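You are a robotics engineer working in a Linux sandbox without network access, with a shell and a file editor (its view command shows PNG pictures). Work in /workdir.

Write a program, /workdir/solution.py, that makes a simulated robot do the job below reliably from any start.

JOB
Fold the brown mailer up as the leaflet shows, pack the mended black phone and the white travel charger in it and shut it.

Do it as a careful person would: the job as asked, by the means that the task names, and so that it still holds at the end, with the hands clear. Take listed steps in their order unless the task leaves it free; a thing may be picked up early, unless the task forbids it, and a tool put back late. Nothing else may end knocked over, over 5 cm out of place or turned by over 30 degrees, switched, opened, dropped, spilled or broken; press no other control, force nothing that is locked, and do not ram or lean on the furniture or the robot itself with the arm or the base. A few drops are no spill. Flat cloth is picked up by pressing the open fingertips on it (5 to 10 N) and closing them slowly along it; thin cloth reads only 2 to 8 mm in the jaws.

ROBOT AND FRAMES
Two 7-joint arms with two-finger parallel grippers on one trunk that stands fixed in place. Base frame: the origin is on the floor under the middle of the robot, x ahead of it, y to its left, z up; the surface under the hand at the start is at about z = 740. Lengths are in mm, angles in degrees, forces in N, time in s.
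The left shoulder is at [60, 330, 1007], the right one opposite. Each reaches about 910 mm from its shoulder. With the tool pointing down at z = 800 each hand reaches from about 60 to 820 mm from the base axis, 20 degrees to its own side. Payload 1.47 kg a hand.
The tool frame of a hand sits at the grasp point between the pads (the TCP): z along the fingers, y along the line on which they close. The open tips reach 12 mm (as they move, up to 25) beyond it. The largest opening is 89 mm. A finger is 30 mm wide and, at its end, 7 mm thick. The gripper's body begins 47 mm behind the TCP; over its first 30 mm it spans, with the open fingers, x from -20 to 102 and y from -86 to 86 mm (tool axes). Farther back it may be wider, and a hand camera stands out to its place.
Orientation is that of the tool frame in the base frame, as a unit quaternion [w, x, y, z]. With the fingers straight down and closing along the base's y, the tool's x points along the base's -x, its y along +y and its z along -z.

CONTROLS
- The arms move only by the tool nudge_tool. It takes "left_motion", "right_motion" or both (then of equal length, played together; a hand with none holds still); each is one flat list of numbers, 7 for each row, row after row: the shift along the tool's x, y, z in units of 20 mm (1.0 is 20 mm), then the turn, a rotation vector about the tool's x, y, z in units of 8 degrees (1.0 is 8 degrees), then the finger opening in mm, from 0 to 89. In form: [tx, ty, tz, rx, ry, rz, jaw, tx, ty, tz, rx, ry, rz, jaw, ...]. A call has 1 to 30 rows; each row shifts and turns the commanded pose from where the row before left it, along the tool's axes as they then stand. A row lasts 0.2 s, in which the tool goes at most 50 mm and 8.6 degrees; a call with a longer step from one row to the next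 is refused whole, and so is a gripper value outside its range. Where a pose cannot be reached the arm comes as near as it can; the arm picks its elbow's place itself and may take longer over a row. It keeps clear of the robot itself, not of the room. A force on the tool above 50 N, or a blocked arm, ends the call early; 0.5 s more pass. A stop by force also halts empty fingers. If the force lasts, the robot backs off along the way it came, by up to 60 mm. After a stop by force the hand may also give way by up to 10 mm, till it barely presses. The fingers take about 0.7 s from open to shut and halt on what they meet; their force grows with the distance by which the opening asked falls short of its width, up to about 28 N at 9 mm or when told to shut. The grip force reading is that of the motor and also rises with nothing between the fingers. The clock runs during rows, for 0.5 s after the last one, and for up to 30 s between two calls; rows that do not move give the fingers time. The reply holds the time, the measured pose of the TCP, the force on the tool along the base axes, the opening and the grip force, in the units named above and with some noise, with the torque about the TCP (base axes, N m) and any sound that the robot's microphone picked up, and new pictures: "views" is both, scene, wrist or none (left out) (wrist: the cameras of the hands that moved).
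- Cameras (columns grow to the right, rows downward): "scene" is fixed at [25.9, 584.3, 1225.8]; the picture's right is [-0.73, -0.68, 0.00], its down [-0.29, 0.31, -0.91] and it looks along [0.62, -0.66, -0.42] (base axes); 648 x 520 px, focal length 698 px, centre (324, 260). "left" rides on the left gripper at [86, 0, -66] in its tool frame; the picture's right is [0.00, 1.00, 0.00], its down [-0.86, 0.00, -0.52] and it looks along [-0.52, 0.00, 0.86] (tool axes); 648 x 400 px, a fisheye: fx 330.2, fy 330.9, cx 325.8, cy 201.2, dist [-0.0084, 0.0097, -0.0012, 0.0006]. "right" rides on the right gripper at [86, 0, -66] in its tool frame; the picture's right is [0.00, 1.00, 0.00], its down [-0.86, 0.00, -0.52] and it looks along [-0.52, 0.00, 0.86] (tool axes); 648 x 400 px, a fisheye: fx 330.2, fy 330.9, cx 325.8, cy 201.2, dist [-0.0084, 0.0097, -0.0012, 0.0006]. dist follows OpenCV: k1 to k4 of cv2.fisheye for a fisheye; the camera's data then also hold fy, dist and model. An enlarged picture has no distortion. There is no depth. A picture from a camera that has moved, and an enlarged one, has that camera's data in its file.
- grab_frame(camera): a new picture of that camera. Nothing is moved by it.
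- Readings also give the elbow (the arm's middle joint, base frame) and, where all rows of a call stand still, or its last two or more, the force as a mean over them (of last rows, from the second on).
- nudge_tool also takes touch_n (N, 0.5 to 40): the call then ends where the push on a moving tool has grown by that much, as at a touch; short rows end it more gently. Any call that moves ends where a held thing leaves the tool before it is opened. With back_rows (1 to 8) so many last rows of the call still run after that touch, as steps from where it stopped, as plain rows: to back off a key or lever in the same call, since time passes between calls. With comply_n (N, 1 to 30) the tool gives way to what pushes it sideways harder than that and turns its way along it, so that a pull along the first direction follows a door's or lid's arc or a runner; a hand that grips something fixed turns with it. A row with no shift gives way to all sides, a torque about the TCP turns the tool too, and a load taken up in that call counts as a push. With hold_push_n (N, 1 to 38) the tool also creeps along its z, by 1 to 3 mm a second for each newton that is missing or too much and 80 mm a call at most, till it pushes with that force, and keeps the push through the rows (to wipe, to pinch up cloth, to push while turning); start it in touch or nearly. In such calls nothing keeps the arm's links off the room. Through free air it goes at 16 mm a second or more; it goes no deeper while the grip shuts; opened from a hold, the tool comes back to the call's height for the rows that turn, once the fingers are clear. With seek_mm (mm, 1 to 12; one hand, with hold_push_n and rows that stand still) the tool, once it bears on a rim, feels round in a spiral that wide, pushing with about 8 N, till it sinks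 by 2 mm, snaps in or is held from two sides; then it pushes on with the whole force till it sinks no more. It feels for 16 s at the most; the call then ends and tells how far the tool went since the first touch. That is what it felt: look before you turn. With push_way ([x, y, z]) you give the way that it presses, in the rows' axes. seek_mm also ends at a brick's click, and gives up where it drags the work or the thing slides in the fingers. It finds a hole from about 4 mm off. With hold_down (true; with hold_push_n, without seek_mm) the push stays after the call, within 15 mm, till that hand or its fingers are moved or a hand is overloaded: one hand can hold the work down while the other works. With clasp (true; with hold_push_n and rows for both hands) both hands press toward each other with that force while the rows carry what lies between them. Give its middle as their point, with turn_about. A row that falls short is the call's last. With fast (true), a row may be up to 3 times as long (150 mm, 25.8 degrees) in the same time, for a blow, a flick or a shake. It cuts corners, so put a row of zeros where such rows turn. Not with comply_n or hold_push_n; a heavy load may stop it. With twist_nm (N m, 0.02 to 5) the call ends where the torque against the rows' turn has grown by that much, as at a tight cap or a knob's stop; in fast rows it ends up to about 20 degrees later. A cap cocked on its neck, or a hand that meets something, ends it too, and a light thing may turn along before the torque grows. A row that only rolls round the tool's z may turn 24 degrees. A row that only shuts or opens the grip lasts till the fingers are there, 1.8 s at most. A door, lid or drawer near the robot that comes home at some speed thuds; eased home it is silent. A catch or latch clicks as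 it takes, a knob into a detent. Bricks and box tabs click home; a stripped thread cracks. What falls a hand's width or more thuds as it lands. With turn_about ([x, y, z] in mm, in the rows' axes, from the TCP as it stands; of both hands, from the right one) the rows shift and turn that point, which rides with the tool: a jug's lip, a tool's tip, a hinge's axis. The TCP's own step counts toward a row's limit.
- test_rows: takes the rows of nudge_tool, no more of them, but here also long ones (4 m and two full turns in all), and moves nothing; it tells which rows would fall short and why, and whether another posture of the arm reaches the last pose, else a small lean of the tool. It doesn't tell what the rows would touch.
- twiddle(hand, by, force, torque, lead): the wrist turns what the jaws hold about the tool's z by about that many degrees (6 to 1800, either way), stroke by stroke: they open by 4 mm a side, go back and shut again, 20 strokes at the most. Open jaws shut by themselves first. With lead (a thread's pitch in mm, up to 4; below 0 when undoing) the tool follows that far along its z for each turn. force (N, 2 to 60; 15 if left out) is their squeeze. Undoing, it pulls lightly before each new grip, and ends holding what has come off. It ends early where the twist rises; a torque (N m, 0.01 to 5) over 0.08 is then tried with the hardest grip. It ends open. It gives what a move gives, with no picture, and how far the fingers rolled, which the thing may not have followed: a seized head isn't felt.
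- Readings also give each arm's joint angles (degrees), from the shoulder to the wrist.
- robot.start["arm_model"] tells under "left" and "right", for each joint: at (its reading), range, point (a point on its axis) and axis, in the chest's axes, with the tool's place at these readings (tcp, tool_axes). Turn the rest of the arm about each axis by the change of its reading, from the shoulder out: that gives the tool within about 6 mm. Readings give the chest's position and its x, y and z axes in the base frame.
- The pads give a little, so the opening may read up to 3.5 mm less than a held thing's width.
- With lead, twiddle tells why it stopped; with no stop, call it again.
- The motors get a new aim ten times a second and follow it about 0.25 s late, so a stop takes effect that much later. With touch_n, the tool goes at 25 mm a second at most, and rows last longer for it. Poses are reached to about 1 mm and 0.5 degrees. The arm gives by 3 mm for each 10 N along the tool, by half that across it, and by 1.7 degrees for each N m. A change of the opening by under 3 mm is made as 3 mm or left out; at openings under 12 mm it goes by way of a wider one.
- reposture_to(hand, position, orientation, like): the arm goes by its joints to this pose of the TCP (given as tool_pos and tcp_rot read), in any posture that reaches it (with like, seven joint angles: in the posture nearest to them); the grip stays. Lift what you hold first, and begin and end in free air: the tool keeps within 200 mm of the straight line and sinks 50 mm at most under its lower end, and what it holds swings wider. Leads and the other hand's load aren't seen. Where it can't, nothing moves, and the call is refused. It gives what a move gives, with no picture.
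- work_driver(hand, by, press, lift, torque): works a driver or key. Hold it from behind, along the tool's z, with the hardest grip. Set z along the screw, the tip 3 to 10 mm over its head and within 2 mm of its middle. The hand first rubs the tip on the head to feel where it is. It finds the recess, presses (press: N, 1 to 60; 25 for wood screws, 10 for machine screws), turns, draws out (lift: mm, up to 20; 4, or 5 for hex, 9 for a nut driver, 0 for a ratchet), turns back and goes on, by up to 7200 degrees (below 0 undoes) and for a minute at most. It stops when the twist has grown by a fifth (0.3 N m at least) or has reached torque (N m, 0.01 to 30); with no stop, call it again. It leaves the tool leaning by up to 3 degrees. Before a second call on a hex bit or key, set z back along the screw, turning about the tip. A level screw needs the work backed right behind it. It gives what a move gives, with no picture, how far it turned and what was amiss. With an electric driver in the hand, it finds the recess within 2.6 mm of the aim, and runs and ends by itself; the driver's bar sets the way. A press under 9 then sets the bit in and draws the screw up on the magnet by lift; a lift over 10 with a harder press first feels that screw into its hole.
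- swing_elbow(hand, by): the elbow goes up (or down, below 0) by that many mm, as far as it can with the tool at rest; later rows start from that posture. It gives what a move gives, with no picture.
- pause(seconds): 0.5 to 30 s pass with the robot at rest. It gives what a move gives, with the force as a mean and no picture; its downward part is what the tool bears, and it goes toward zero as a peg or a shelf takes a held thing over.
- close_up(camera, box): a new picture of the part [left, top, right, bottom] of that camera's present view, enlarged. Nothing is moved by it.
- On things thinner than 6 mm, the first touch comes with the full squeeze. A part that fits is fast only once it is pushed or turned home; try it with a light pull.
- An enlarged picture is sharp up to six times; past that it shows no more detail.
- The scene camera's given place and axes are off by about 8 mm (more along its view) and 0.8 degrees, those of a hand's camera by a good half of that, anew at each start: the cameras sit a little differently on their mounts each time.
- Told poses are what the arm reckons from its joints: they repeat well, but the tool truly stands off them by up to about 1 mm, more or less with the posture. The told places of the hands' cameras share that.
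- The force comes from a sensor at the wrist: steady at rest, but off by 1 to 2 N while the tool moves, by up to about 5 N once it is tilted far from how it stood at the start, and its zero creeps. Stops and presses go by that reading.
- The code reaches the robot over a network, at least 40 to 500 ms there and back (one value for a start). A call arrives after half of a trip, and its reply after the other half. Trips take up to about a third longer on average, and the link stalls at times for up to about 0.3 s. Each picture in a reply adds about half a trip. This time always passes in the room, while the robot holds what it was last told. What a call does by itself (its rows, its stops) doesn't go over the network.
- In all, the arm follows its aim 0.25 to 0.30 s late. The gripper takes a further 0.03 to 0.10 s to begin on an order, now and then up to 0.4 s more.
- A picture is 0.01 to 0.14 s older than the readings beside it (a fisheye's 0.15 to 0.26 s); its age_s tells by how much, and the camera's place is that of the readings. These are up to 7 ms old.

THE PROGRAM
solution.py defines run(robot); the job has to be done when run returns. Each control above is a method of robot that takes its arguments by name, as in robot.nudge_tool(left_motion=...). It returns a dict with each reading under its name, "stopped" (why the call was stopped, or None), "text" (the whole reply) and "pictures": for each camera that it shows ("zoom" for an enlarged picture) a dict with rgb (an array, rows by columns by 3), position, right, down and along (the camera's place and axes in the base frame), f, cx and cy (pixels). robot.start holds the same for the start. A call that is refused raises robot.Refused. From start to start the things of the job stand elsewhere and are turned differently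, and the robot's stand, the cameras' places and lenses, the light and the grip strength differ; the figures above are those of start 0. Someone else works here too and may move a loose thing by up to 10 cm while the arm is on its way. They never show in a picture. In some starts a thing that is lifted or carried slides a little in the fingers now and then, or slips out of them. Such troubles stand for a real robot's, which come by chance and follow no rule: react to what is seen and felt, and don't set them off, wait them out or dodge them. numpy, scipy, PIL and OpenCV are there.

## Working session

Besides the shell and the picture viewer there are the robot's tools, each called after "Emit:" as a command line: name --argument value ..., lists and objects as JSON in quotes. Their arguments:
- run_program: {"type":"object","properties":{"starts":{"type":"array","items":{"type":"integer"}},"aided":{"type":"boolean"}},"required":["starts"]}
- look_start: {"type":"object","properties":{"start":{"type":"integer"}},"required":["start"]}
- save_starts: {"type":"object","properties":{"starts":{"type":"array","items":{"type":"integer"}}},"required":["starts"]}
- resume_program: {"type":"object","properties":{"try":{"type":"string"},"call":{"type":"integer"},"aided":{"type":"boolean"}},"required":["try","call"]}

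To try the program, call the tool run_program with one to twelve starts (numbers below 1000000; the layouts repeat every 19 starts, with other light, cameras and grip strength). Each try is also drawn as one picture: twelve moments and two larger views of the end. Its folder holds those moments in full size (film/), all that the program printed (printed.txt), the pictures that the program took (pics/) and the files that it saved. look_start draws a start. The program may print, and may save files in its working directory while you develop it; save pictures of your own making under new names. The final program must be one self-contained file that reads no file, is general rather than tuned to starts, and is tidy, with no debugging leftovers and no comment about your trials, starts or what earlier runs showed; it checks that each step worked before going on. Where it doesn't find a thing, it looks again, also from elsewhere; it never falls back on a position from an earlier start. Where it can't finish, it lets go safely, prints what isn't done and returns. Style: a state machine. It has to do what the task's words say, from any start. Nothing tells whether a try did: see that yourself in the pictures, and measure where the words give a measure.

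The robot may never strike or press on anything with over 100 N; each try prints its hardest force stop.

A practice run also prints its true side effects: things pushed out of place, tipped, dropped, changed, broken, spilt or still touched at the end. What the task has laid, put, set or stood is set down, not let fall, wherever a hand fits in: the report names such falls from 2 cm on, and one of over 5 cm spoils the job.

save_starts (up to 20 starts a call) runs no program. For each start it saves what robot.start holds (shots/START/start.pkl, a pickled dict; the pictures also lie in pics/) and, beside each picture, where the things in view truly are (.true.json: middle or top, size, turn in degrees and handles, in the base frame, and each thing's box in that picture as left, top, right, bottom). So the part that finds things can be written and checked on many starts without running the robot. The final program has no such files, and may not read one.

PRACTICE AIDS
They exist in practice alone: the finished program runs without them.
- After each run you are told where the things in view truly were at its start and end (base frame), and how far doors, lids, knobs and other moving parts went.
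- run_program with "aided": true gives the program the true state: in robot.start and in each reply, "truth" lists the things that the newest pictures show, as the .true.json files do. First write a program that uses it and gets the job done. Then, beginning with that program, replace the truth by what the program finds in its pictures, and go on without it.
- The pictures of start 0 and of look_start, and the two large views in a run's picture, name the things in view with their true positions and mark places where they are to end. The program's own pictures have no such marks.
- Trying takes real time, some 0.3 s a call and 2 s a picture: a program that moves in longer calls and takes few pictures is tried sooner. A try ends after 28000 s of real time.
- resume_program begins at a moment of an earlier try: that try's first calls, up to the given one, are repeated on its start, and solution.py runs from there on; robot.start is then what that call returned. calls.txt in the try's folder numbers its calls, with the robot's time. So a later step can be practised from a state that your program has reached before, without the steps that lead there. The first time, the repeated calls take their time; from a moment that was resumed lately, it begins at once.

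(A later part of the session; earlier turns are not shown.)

Emit:
run_program --starts '[2,11,3]' --aided true

```text
start 2: the program ran to its end; ended at 388 s after 205 calls; force stops 0; side effects: none; picture: runs/039_start2/film.png
truly, at the start (base frame, mm): brown mailer middle [613.0, -90.0, 741.0], turned -55.0 degrees; mended black phone middle [655.0, -340.0, 748.0], turned -171.0 degrees; brown mailer inside top [617.0, -87.0, 743.0], turned -55.0 degrees; white travel charger middle [640.0, 294.0, 751.0], turned -97.0 degrees; brown mailer left inner wall middle [506.0, 62.0, 741.0], turned to -0.0 degrees (shut 90.0, open 0.0); brown mailer front wall middle [547.0, -137.0, 741.0], turned to 0.0 degrees (shut 90.0, open 0.0); brown mailer left wall top middle [525.0, 35.0, 741.0], turned to -0.0 degrees (shut 90.0, open 0.0); brown mailer left front ear middle [485.0, -49.0, 741.0], turned to -0.0 degrees (shut 90.0, open 0.0); brown mailer right front ear middle [610.0, -224.0, 741.0], turned to -0.0 degrees (shut 90.0, open 0.0); brown mailer left outer wall middle [544.0, 7.0, 741.0], turned to -0.0 degrees (shut 90.0, open 0.0); brown mailer left back ear middle [617.0, 45.0, 741.0], turned to 0.0 degrees (shut 90.0, open 0.0); brown mailer right outer wall middle [682.0, -187.0, 741.0], turned to -0.0 degrees (shut 90.0, open 0.0); brown mailer left lid wing middle [688.0, 85.0, 741.0], turned to 0.0 degrees (shut 90.0, open 0.0); brown mailer right wall top middle [702.0, -214.0, 741.0], turned to -0.0 degrees (shut 90.0, open 0.0); brown mailer right inner wall middle [721.0, -241.0, 741.0], turned to -0.0 degrees (shut 90.0, open 0.0); brown mailer back wall middle [680.0, -42.0, 741.0], turned to -0.0 degrees (shut 90.0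, open 0.0)
truly, at the end (base frame, mm): brown mailer middle [516.0, -62.0, 741.0], turned -1.0 degrees; mended black phone middle [648.0, -374.0, 748.0], turned -171.0 degrees; brown mailer inside top [516.0, -58.0, 743.0], turned -1.0 degrees; white travel charger middle [681.0, 293.0, 751.0], turned -97.0 degrees; brown mailer tuck flap middle [518.0, 45.0, 918.0], turned to 28.1 degrees (shut 90.0, open 0.0); brown mailer right lid wing middle [617.0, 24.0, 846.0], turned to 0.1 degrees (shut 90.0, open 0.0); brown mailer lid middle [517.0, 25.0, 846.0], turned to -11.1 degrees (shut 90.0, open 0.0); brown mailer left lid wing middle [418.0, 27.0, 846.0], turned to 0.2 degrees (shut 90.0, open 0.0); brown mailer right front ear middle [622.0, -122.0, 770.0], turned to -15.3 degrees (shut 90.0, open 0.0); brown mailer right back ear middle [622.0, 5.0, 767.0], turned to -26.3 degrees (shut 90.0, open 0.0); brown mailer back wall middle [517.0, -3.0, 771.0], turned to 76.2 degrees (shut 90.0, open 0.0); brown mailer front wall middle [515.0, -114.0, 772.0], turned to 87.9 degrees (shut 90.0, open 0.0); brown mailer left back ear middle [412.0, 9.0, 767.0], turned to -28.0 degrees (shut 90.0, open 0.0); brown mailer left front ear middle [408.0, -119.0, 770.0], turned to -15.3 degrees (shut 90.0, open 0.0); brown mailer right outer wall middle [635.0, -64.0, 742.0], turned to 0.0 degrees (shut 90.0, open 0.0); brown mailer right wall top middle [669.0, -64.0, 742.0], turned to -0.0 degrees (shut 90.0, open 0.0)
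truly, parts that move: brown mailer left inner wall turns from 90 (shut) to 0 (open) degrees: -0 at the start, -0 to -0 on the way, -0 at the end; brown mailer front wall turns from 90 (shut) to 0 (open) degrees: 0 at the start, 0 to 147.7 on the way, 87.9 at the end; brown mailer left wall top turns from 90 (shut) to 0 (open) degrees: -0 at the start, -0 to -0 on the way, -0 at the end; brown mailer left front ear turns from 90 (shut) to 0 (open) degrees: -0 at the start, -31.2 to 0.1 on the way, -15.3 at the end; brown mailer right front ear turns from 90 (shut) to 0 (open) degrees: -0 at the start, -31.2 to -0 on the way, -15.3 at the end; brown mailer left outer wall turns from 90 (shut) to 0 (open) degrees: -0 at the start, -0 to 0.6 on the way, 0.1 at the end; brown mailer left back ear turns from 90 (shut) to 0 (open) degrees: 0 at the start, -53.3 to 0.1 on the way, -28 at the end; brown mailer right outer wall turns from 90 (shut) to 0 (open) degrees: -0 at the start, -0 to 0.4 on the way, 0 at the end
   >> ELBOW [76.9, -459.9, 1273.9]
   >> ELBOW [76.9, -459.9, 1273.9]
   >> ELBOW [76.9, -459.9, 1273.9]
   edge 399 [614.2 -90. ] 306 [array([ 654., -336.]), array([630., 294.])]
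0 survey: 
23 clear_area: L2q21
50 clear_area: L4q20
69 drag_blank: L5q-2/19 moved[-49.  22.]
86 drag_blank: L6q-3/21 moved[-45.  19.]
105 drag_blank: L7q2/22 moved[-29.  11.]
123 turn_blank: L8q21
156 raise_tuck: L9q21 tuck=30
184 back_wall: L10q16 back=90 lid=-13 lbe=-28 rbe=-29
228 front_wall: L11q18 front=87 back=78 lfe=-15 rfe=-16
   >> left hand out of reach, approached as far as the arm can: row 6 (row 6: the arm is stretched; short by 15.0 mm and 0.0 degrees)
[313] TROUBLE | l tip[ -0.7 -45.2 243.5] F[-0.   0.2 -0.8] w43.9 | r tip[  62.7 -260.2  225.5] F[0.2 0.  0. ] w13.9
294 place_box: L12q18
place_box: a pose is out of reach
313 recover: L13q18
   >> left hand out of reach, approached as far as the arm can: row 6 (row 6: the arm is stretched; short by 14.0 mm and 0.0 degrees)
[330] TROUBLE | l tip[ -0.3 -45.7 245.1] F[-0.3 -0.2 -0.5] w43.9 | r tip[  63.5 -260.5  225. ] F[ 0.2 -0.1 -0.1] w13.9
315 place_box: L14q17
place_box: a pose is out of reach
330 recover: L15q18
   >> left hand out of reach, approached as far as the arm can: row 6 (row 6: the arm is stretched; short by 17.0 mm and 0.0 degrees)
[348] TROUBLE | l tip[  0.3 -41.9 245.3] F[ 0.  -0.1 -0.7] w43.9 | r tip[  62.7 -260.2  224.5] F[0.3 0.  0. ] w13.9
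333 place_box: L16q18
place_box: a pose is out of reach
348 recover: L17q18
   >> left hand out of reach, approached as far as the arm can: row 6 (row 6: the arm is stretched; short by 15.0 mm and 0.0 degrees)
[367] TROUBLE | l tip[ -1.1 -44.1 244.4] F[ 0.2 -0.2 -1.5] w43.9 | r tip[  63.1 -260.1  225.2] F[ 0.1  0.1 -0.1] w13.9
351 place_box: L18q18
place_box: a pose is out of reach
367 recover: L19q18
   >> left hand out of reach, approached as far as the arm can: row 6 (row 6: the arm is stretched; short by 17.0 mm and 0.0 degrees)
[385] TROUBLE | l tip[  0.1 -42.6 246. ] F[ 0.  -0.3 -0.7] w43.9 | r tip[  63.4 -259.8  225.1] F[0.2 0.  0. ] w13.9
370 place_box: L20q18
place_box: a pose is out of reach
385 recover: L21q19
Not done: place box, and the steps after it.

start 11: the program ran to its end; ended at 798 s after 390 calls; force stops 0; side effects: none; picture: runs/039_start11/film.png
truly, at the start (base frame, mm): brown mailer middle [493.0, -6.0, 741.0], turned -90.0 degrees; mended black phone middle [528.0, -349.0, 748.0], turned -25.0 degrees; brown mailer inside top [497.0, -6.0, 743.0], turned -90.0 degrees; white travel charger middle [544.0, 284.0, 751.0], turned 104.0 degrees; brown mailer right back ear middle [573.0, -113.0, 741.0], turned to 0.0 degrees (shut 90.0, open 0.0); brown mailer right inner wall middle [492.0, -191.0, 741.0], turned to -0.0 degrees (shut 90.0, open 0.0); brown mailer right lid wing middle [655.0, -106.0, 741.0], turned to 0.0 degrees (shut 90.0, open 0.0); brown mailer right wall top middle [492.0, -158.0, 741.0], turned to -0.0 degrees (shut 90.0, open 0.0); brown mailer right outer wall middle [492.0, -125.0, 741.0], turned to -0.0 degrees (shut 90.0, open 0.0); brown mailer left front ear middle [413.0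, 102.0, 741.0], turned to -0.0 degrees (shut 90.0, open 0.0); brown mailer lid middle [655.0, -6.0, 741.0], turned to -0.0 degrees (shut 90.0, open 0.0); brown mailer back wall middle [575.0, -6.0, 741.0], turned to -0.0 degrees (shut 90.0, open 0.0); brown mailer left outer wall middle [494.0, 114.0, 741.0], turned to -0.0 degrees (shut 90.0, open 0.0); brown mailer front wall middle [411.0, -5.0, 741.0], turned to 0.0 degrees (shut 90.0, open 0.0); brown mailer right front ear middle [412.0, -113.0, 741.0], turned to -0.0 degrees (shut 90.0, open 0.0); brown mailer left wall top middle [494.0, 147.0, 741.0], turned to -0.0 degrees (shut 90.0, open 0.0)
truly, at the end (base frame, mm): brown mailer middle [487.0, 33.0, 741.0], turned 89.0 degrees; brown mailer right wall top middle [489.0, 118.0, 802.0], turned to 90.8 degrees (shut 90.0, open 0.0); brown mailer left wall top middle [485.0, -53.0, 803.0], turned to 89.3 degrees (shut 90.0, open 0.0); brown mailer right lid wing middle [488.0, 110.0, 778.0], turned to 89.7 degrees (shut 90.0, open 0.0); brown mailer left lid wing middle [484.0, -44.0, 778.0], turned to 90.0 degrees (shut 90.0, open 0.0); brown mailer right outer wall middle [489.0, 121.0, 772.0], turned to 89.5 degrees (shut 90.0, open 0.0); brown mailer left outer wall middle [485.0, -56.0, 772.0], turned to 89.5 degrees (shut 90.0, open 0.0); brown mailer right inner wall middle [489.0, 114.0, 773.0], turned to 88.6 degrees (shut 90.0, open 0.0); brown mailer left inner wall middle [485.0, -49.0, 773.0], turned to 90.0 degrees (shut 90.0, open 0.0); brown mailer lid middle [487.0, 33.0, 800.0], turned to 91.1 degrees (shut 90.0, open 0.0); brown mailer front wall middle [539.0, 31.0, 772.0], turned to 89.2 degrees (shut 90.0, open 0.0); brown mailer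 tuck flap middle [536.0, 31.0, 771.0], turned to 88.5 degrees (shut 90.0, open 0.0); brown mailer back wall middle [436.0, 34.0, 772.0], turned to 91.2 degrees (shut 90.0, open 0.0); mailer leaflet middle [918.0, -60.0, 873.0], turned -74.0 degrees
truly, parts that move: brown mailer right back ear turns from 90 (shut) to 0 (open) degrees: 0 at the start, -58.6 to 152.4 on the way, 89.5 at the end; brown mailer right inner wall turns from 90 (shut) to 0 (open) degrees: -0 at the start, -0.1 to 109.4 on the way, 88.6 at the end; brown mailer right lid wing turns from 90 (shut) to 0 (open) degrees: 0 at the start, -0.1 to 157.3 on the way, 89.7 at the end; brown mailer right wall top turns from 90 (shut) to 0 (open) degrees: -0 at the start, -0.1 to 99.1 on the way, 90.8 at the end; brown mailer right outer wall turns from 90 (shut) to 0 (open) degrees: -0 at the start, -0 to 90.4 on the way, 89.5 at the end; brown mailer left front ear turns from 90 (shut) to 0 (open) degrees: -0 at the start, -20.1 to 156.1 on the way, 89.4 at the end; brown mailer lid turns from 90 (shut) to 0 (open) degrees: -0 at the start, -27.4 to 91.4 on the way, 91.1 at the end; brown mailer back wall turns from 90 (shut) to 0 (open) degrees: -0 at the start, -0 to 155 on the way, 91.2 at the end
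   edge 348 [492.8  -5. ] 269 [array([ 528., -348.]), array([552., 285.])]
0 survey: 
24 clear_area: L2q23
50 clear_area: L4q24
68 turn_blank: L5q22 moved[-6.  0.]
103 raise_tuck: L6q23 tuck=27
134 back_wall: L7q19 back=90 lid=-12 lbe=-32 rbe=-34
180 front_wall: L8q21 moved[4. 6.] front=84 back=78 lfe=-8 rfe=-8
263 place_box: L9q18 | L10q21
300 right_ears: L11q19 rbe=87 rfe=90 back=93
345 left_ears: L12q19 | L13q19 | L14q21 lbe=88 lfe=89 back=93
   >> heard: click
416 left_wall: L15q11 lw=90
   >> heard: click
463 right_wall: L16q15 | L17q20 | L18q15 rw=90
534 pack_phone: L19q15 | L21q17 | L22q14
582 pack_charger: L24q16 | L25q14
616 right_wing: L26q16 lid=-10 | L27q16 rw=89
655 tuck_flap: L28q14 tuck=84
679 left_wing: L29q12 | L30q12 | L31q11 lw=91
728 shut_lid: L32q12 | L33q6 moved[10.  0.] lid=0(91) tuck=89
769 shut_lid: L34q9 lid=96(91) tuck=82(88)
The mailer is folded, packed and shut.

start 3: the program ran to its end; ended at 1069 s after 455 calls; force stops 0; side effects: none; picture: runs/039_start3/film.png
truly, at the start (base frame, mm): brown mailer middle [461.0, 10.0, 741.0], turned -76.0 degrees; mended black phone middle [552.0, -265.0, 748.0], turned -81.0 degrees; brown mailer inside top [465.0, 11.0, 743.0], turned -76.0 degrees; white travel charger middle [516.0, 263.0, 751.0], turned -153.0 degrees; brown mailer left inner wall middle [417.0, 191.0, 741.0], turned to -0.0 degrees (shut 90.0, open 0.0); brown mailer left wall top middle [425.0, 159.0, 741.0], turned to -0.0 degrees (shut 90.0, open 0.0); brown mailer left back ear middle [514.0, 134.0, 741.0], turned to 0.0 degrees (shut 90.0, open 0.0); brown mailer left outer wall middle [433.0, 126.0, 741.0], turned to -0.0 degrees (shut 90.0, open 0.0); brown mailer left lid wing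 middle [595.0, 145.0, 741.0], turned to 0.0 degrees (shut 90.0, open 0.0); brown mailer left front ear middle [357.0, 96.0, 741.0], turned to -0.0 degrees (shut 90.0, open 0.0); brown mailer right front ear middle [408.0, -113.0, 741.0], turned to -0.0 degrees (shut 90.0, open 0.0); brown mailer back wall middle [541.0, 30.0, 741.0], turned to -0.0 degrees (shut 90.0, open 0.0); brown mailer front wall middle [381.0, -9.0, 741.0], turned to 0.0 degrees (shut 90.0, open 0.0); brown mailer lid middle [619.0, 49.0, 741.0], turned to -0.0 degrees (shut 90.0, open 0.0); brown mailer right outer wall middle [489.0, -105.0, 741.0], turned to -0.0 degrees (shut 90.0, open 0.0); brown mailer right wall top middle [497.0, -138.0, 741.0], turned to -0.0 degrees (shut 90.0, open 0.0)
truly, at the end (base frame, mm): brown mailer middle [474.0, 32.0, 741.0], turned 90.0 degrees; brown mailer right wall top middle [474.0, 117.0, 803.0], turned to 89.4 degrees (shut 90.0, open 0.0); brown mailer left wall top middle [474.0, -54.0, 802.0], turned to 91.9 degrees (shut 90.0, open 0.0); brown mailer right lid wing middle [473.0, 107.0, 779.0], turned to 93.0 degrees (shut 90.0, open 0.0); brown mailer left lid wing middle [473.0, -46.0, 779.0], turned to 89.4 degrees (shut 90.0, open 0.0); brown mailer right outer wall middle [474.0, 120.0, 772.0], turned to 89.5 degrees (shut 90.0, open 0.0); brown mailer left outer wall middle [474.0, -57.0, 772.0], turned to 89.6 degrees (shut 90.0, open 0.0); brown mailer right inner wall middle [474.0, 113.0, 773.0], turned to 89.9 degrees (shut 90.0, open 0.0); brown mailer left inner wall middle [474.0, -50.0, 773.0], turned to 87.4 degrees (shut 90.0, open 0.0); brown mailer lid middle [474.0, 32.0, 801.0], turned to 90.6 degrees (shut 90.0, open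 0.0); brown mailer tuck flap middle [523.0, 32.0, 772.0], turned to 89.0 degrees (shut 90.0, open 0.0); brown mailer front wall middle [526.0, 32.0, 772.0], turned to 89.2 degrees (shut 90.0, open 0.0); brown mailer back wall middle [423.0, 32.0, 772.0], turned to 91.2 degrees (shut 90.0, open 0.0); mailer leaflet middle [824.0, -37.0, 873.0], turned -93.0 degrees
truly, parts that move: brown mailer left inner wall turns from 90 (shut) to 0 (open) degrees: -0 at the start, -0 to 109 on the way, 87.4 at the end; brown mailer left wall top turns from 90 (shut) to 0 (open) degrees: -0 at the start, -0.6 to 98.9 on the way, 91.9 at the end; brown mailer left back ear turns from 90 (shut) to 0 (open) degrees: 0 at the start, -60.1 to 152.3 on the way, 89.5 at the end; brown mailer left outer wall turns from 90 (shut) to 0 (open) degrees: -0 at the start, -0 to 90 on the way, 89.6 at the end; brown mailer left lid wing turns from 90 (shut) to 0 (open) degrees: 0 at the start, 0 to 156.4 on the way, 89.4 at the end; brown mailer left front ear turns from 90 (shut) to 0 (open) degrees: -0 at the start, -20.7 to 152 on the way, 89.4 at the end; brown mailer right front ear turns from 90 (shut) to 0 (open) degrees: -0 at the start, -20.7 to 155.8 on the way, 89.4 at the end; brown mailer back wall turns from 90 (shut) to 0 (open) degrees: -0 at the start, -0 to 155.4 on the way, 91.2 at the end
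   edge 249 [460.4  10.1] 284 [array([ 549., -264.]), array([513., 270.])]
0 survey: 
26 clear_area: L2q20
49 clear_area: L4q20
76 turn_blank: L5q19
117 raise_tuck: L6q19 tuck=29
150 back_wall: L7q15 back=90 lid=-14 lbe=-33 rbe=-32
199 front_wall: L8q18 moved[2. 8.] front=84 back=79 lfe=-9 rfe=-8
274 place_box: L9q18 | L10q18
312 right_ears: L11q14 rbe=89 rfe=85 back=93
361 left_ears: L12q17 | L13q18 | L14q15 lbe=87 lfe=89 back=78(89)
   >> heard: click
440 left_wall: L15q11 lw=90 back=78(89)
   >> heard: click
491 right_wall: L16q9 | L17q12 back=76(89) | L18q10 rw=90 back=76(89)
568 pack_phone: L19q10 | L21q11 back=76(89) | L22q9
622 pack_charger: L24q9 back=76(89) | L25q9
663 right_wing: L26q11 lid=7(-12) back=76(90) | L27q10 rw=93 back=76(90) lid=7(-12)
706 tuck_flap: L28q10 tuck=84(88) back=76(90) lid=9(-12)
732 left_wing: L29q7 lid=9(-12) | L30q10 back=76(90) | L31q9 lw=42(90) back=76(91) lid=10(-12)
786 left_wing: L32q9 lw=98(94) back=76(91) lid=11(-12)
814 shut_lid: L33q8 lid=10(-12) | L34q3/7 moved[25. -0.] lid=11(-14) tuck=53(71)
856 shut_lid: L35q5 ERR0,14,0.6 moved[14. -1.] lid=-19(-14) tuck=108(71)
[916] TROUBLE | l tip[149.6   0.6 225.4] F[-0.3  0.2  1.6] w13.9 | r tip[-260.3  -62.3  226. ] F[ 0.4 -0.1  0.2] w14.3
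904 place_box: L36q3/3 ERR0,14,0.6 back=76(90) tuck=108(71)
place_box: the mailer cannot be made out
916 recover: L37q4 moved[16. -1.] lid=-26(-14) tuck=108(71)
932 place_box: L38q4 back=76(90) lid=-24(-14) tuck=108(71) | L39q5 back=76(90)
958 shut_lid: L40q6 lid=-28(-14) tuck=108(71) | L41q5 moved[9. 1.] lid=6(72) tuck=84(103)
1001 shut_lid: L42q5 lid=6(90) tuck=85(89)
1034 shut_lid: L43q6 lid=6(91) tuck=86
Not done: shut lid, and the steps after it.
```

```bash
cd /workdir/dev; wc -l *.py; cat mk.sh; cat core.py
```

```text
   57 aid.py
   55 clr.py
  298 core.py
   39 dbg.py
   32 geo.py
   30 kin.py
   23 load.py
  232 sight.py
  641 steps.py
  131 track.py
  106 xlib.py
 1644 total
#!/bin/bash
# mk.sh final | mk.sh dev [extra.py]
cd /workdir/dev
if [ "$1" = final ]; then cat core.py sight.py track.py steps.py > /workdir/solution.py; else cat core.py sight.py track.py steps.py dbg.py aid.py $2 > /workdir/solution.py; fi
python3 -m py_compile /workdir/solution.py
import re
from collections import Counter

import cv2
import numpy as np
from scipy import ndimage
from scipy.optimize import least_squares
from scipy.spatial import cKDTree
from scipy.spatial.transform import Rotation

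X, Y, Z = np.eye(3)
TABLE = 740.0
HANDS = ("left", "right")
SIGN = {"left": 1, "right": -1}
OTHER = {"left": "right", "right": "left"}


class Trouble(Exception):
    """A step did not work."""


def vec(*a):
    return np.array(a, float)


def unit(v):
    v = np.asarray(v, float)
    return v / np.linalg.norm(v)


def sind(a):
    return np.sin(np.radians(a))


def cosd(a):
    return np.cos(np.radians(a))


def wrap(a):
    return (a + 180.0) % 360.0 - 180.0


def rot(axis, deg):
    return Rotation.from_rotvec(unit(axis) * np.radians(deg)).as_matrix()


def rotvec(R):
    return Rotation.from_matrix(R).as_rotvec()


def turn(v):
    return Rotation.from_rotvec(v).as_matrix()


def tool_axes(along, cam):
    """Tool orientation with the fingers along `along` and the camera towards `cam`."""
    z = unit(along)
    x = unit(cam - z * (cam @ z))
    return np.column_stack([x, np.cross(z, x), z])


def lean(deg, toward):
    """Direction of the fingers of a downward hand whose wrist leans towards `toward`."""
    return -(sind(deg) * unit(toward) + cosd(deg) * Z)


def tip_reach(jaw):
    """How far the fingertips stand beyond the TCP at this opening."""
    return np.sqrt(55.0 ** 2 - (jaw / 2 - 9.0) ** 2) - 29.9


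class Pose:
    """A hand's TCP, orientation and opening."""

    def __init__(self, p, R, jaw):
        self.p, self.R, self.jaw = np.array(p, float), R, float(jaw)

    @property
    def tip(self):
        return self.p + self.R[:, 2] * tip_reach(self.jaw)

    def shifted(self, d):
        return Pose(self.p + d, self.R, self.jaw)

    def opened(self, jaw):
        return Pose(self.p, self.R, jaw)


class Frame:
    """The mailer's floor: u across, v from the front wall to the lid, z up from the table."""

    def __init__(self, o, yaw, mirror=1):
        self.o, self.yaw, self.mirror = np.array(o, float), yaw, mirror
        self.M = rot(Z, yaw) @ np.diag([mirror, 1.0, 1.0])

    def mirrored(self, mirror):
        return Frame(self.o, self.yaw, mirror)

    def world(self, p):
        return self.o + np.asarray(p, float) @ self.M.T

    def local(self, p):
        return (np.asarray(p, float) - self.o) @ self.M

    def way(self, d):
        return self.M @ np.asarray(d, float)

    def pose(self, at, along, cam, jaw=0, side=None, by=0.0):
        """Pose with the fingertips' middle at `at`, or the point `by` mm towards `side` of it."""
        R = tool_axes(self.way(along), self.way(cam))
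        p = self.world(at) - R[:, 2] * tip_reach(jaw)
        if side is not None:
            s = self.way(side)
            p = p - by * unit(s - R[:, 2] * (s @ R[:, 2]))
        return Pose(p, R, jaw)


class Arm:
    """An arm's kinematics, used to find the posture with the elbow on top, clear of walls."""

    def __init__(self, start, h):
        model, chest = start["arm_model"][h], np.array(start["chest position"])
        self.at, self.axis = np.array(model["at"]), [unit(a) for a in model["axis"]]
        self.point, self.tcp = np.array(model["point"]) + chest, np.array(model["tcp"]) + chest
        self.R = Rotation.from_matrix(np.array(model["tool_axes"]).T).as_matrix()

    def forward(self, q):
        R, t, points, axes = np.eye(3), np.zeros(3), [], []
        for angle, point, axis in zip(q - self.at, self.point, self.axis):
            points.append(R @ point + t)
            axes.append(R @ axis)
            R = R @ rot(axis, angle)
            t = points[-1] - R @ point
        return R @ self.tcp + t, R @ self.R, np.array(points), np.array(axes)

    def posture(self, pose):
        reach = pose.p - 250 * pose.R[:, 2] - self.point[0]
        q = vec(self.axis[0][2] * np.degrees(np.arctan2(reach[1], reach[0])), 20, 0, 110, 0, 50, 0)
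        free = [0, 1, 3, 4, 5, 6]
        for i in range(60):
            p, R, points, axes = self.forward(q)
            if i == 0:
                q[6] = np.degrees(np.arctan2(pose.R[:, 0] @ np.cross(axes[6], R[:, 0]), pose.R[:, 0] @ R[:, 0]))
                continue
            error = np.r_[(pose.p - p) / 300, rotvec(pose.R @ R.T)]
            J = np.vstack([np.cross(axes, p - points).T / 300, axes.T])[:, free]
            dq = J.T @ np.linalg.solve(J @ J.T + 1e-3 * np.eye(6), error)
            q[free] += np.degrees(dq) * min(1, 0.3 / max(np.abs(dq).max(), 1e-9))
        return np.clip(wrap(q), -174, 174)


class Hands:
    """Turns paths of poses into rows and keeps track of both hands."""

    def __init__(self, robot):
        self.robot = robot
        self.reply = robot.start
        self.laden = None
        self.arms = {h: Arm(robot.start, h) for h in HANDS}
        self.aim = {h: self.read(h) for h in HANDS}
        for a in self.aim.values():
            a.jaw = min(89.0, round(a.jaw))

    def call(self, control, **arguments):
        try:
            self.reply = getattr(self.robot, control)(**arguments)
        except self.robot.Refused as refusal:
            raise Trouble(str(refusal)) from None

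    def read(self, h):
        w, x, y, z = self.reply[h + "_tcp_rot"]
        return Pose(self.reply[h + "_tool_pos"], Rotation.from_quat([x, y, z, w]).as_matrix(),
                    self.reply[h + "_width"])

    def force(self, h):
        return np.array(self.reply.get(h + "_mean force") or self.reply[h + "_force"], float)

    def width(self, h):
        return self.reply[h + "_width"]

    def sync(self, h):
        self.aim[h] = self.read(h).opened(self.aim[h].jaw)

    def rows(self, h, path):
        at, out = self.aim[h], []
        for to in path:
            out += [*(at.R.T @ (to.p - at.p) / 20), *(np.degrees(rotvec(at.R.T @ to.R)) / 8), to.jaw]
            at = to
        return [round(float(v), 5) for v in out]

    def play(self, paths, **options):
        """Runs the paths, one pose a row; returns True if a touch ended them."""
        n = max(len(p) for p in paths.values())
        paths = {h: list(p) + [p[-1]] * (n - len(p)) for h, p in paths.items()}
        for i in range(0, n, 30):
            part = {h: p[i:i + 30] for h, p in paths.items()}
            extra = {k: v for k, v in options.items() if k != "views" or i + 30 >= n}
            self.call("nudge_tool", **{h + "_motion": self.rows(h, p) for h, p in part.items()}, **extra)
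            stopped, text = self.reply["stopped"], self.reply["text"]
            short = "out of reach" in text
            for h, p in part.items():
                self.aim[h] = p[-1]
                if stopped or short or "hold_push_n" in options:
                    self.sync(h)
            if stopped and "left the tool" in stopped and not self.laden:
                done = i + int(re.search(r"row (\d+)", text).group(1)) - 1
                return self.go_both({h: p[min(done, n - 1):] for h, p in paths.items()}, **options)
            if short or (stopped and "as much as was asked" not in stopped):
                raise Trouble(stopped or "a pose is out of reach")
            if stopped:
                return True
        return False

    def path(self, h, goals, step=40.0, spin=8.0, start=None):
        """Rows through the goals: the fingertips go straight, and the wrist turns the way its joint allows."""
        at, out = start or self.aim[h], []
        for to in goals:
            (t0, a0), (t1, a1) = self.split(h, at.R), self.split(h, to.R)
            if np.linalg.norm(rotvec(at.R.T @ to.R)) < 0.6:
                a1 = a0 + wrap(a1 - a0)
            angle = np.hypot(np.degrees(np.linalg.norm(t1 - t0)), a1 - a0)
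            n = int(max(1, np.ceil(np.linalg.norm(to.p - at.p) / step), np.ceil(1.1 * angle / spin)))
            p0, p1 = at.p + at.R[:, 2] * 20, to.p + to.R[:, 2] * 20
            for k in np.arange(1, n + 1) / n:
                R = turn(t0 + (t1 - t0) * k) @ rot(Z, a0 + (a1 - a0) * k) @ np.diag([1.0, -1.0, -1.0])
                out.append(Pose(p0 + (p1 - p0) * k - R[:, 2] * 20, R, to.jaw))
            at = to
        return out

    @staticmethod
    def split(h, R):
        """An orientation as a lean and a heading of the camera; the heading never passes the own shoulder."""
        axis = np.cross(-Z, R[:, 2])
        size = np.linalg.norm(axis)
        tilt = axis / max(size, 1e-9) * np.arctan2(size, -R[2, 2])
        x = turn(-tilt) @ R[:, 0]
        return tilt, wrap(np.degrees(np.arctan2(x[1], x[0])) + 40 * SIGN[h]) - 40 * SIGN[h]

    def go(self, h, *goals, step=40.0, spin=8.0, **options):
        return self.play({h: self.path(h, goals, step, spin)}, **options)

    def go_both(self, goals, step=40.0, spin=8.0, **options):
        """Both hands go through their goals, leg by leg in step."""
        paths = {h: [] for h in goals}
        for leg in zip(*goals.values()):
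            parts = {h: self.path(h, [to], step, spin, paths[h][-1] if paths[h] else None) for h, to in zip(goals, leg)}
            n = max(len(p) for p in parts.values())
            for h, p in parts.items():
                paths[h] += p + [p[-1]] * (n - len(p))
        return self.play(paths, **options)

    def reposture(self, h, to):
        """Goes by the joints to a pose in free air, and ends with the elbow on top."""
        x, y, z, w = Rotation.from_matrix(to.R).as_quat()
        self.call("reposture_to", hand=h, position=to.p.round(2).tolist(), orientation=[w, x, y, z],
                  like=self.arms[h].posture(to).round(1).tolist())
        self.sync(h)
        if self.reply["stopped"]:
            raise Trouble(self.reply["stopped"])

    def travel(self, goals, height, middle):
        """Takes hands over `height` to their goals; each turns its wrist on its own side of y = middle."""
        def raised(pose):
            return pose.shifted(Z * max(0, height - pose.tip[2]))

        def aside(h, pose):
            return pose.shifted(Y * SIGN[h] * max(0, 150 - SIGN[h] * (pose.p[1] - middle)))

        turning = [h for h, to in goals.items() if np.linalg.norm(rotvec(self.aim[h].R.T @ to.R)) > 0.4]
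        if turning:
            self.go_both({h: [raised(self.aim[h]), aside(h, raised(self.aim[h]))] for h in goals}, step=46)
            for h in turning:
                self.reposture(h, aside(h, raised(goals[h])))
        self.go_both({h: [raised(self.aim[h]), raised(to), to] for h, to in goals.items()}, step=46)

    def shift(self, h, d, **options):
        return self.go(h, self.aim[h].shifted(np.asarray(d, float)), **options)

    def grip(self, h, jaw):
        self.play({h: [self.aim[h].opened(jaw)]})
        return self.width(h)

    def touch(self, h, d, step=2.0, newtons=3.0):
        """Moves by d at most; True if the hand met something on the way."""
        return self.shift(h, d, step=step, touch_n=newtons)

    def push(self, h, way, newtons, path, **options):
        way = [round(float(c), 4) for c in self.aim[h].R.T @ unit(way)]
        self.play({h: path}, hold_push_n=newtons, push_way=way, **options)

    def lift(self, ways):
        """Takes hands straight off what they touch."""
        self.go_both({h: [self.aim[h].shifted(d)] for h, d in ways.items()})
        for h in ways:
            self.sync(h)

    def wait(self, seconds):
        self.call("pause", seconds=seconds)
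```

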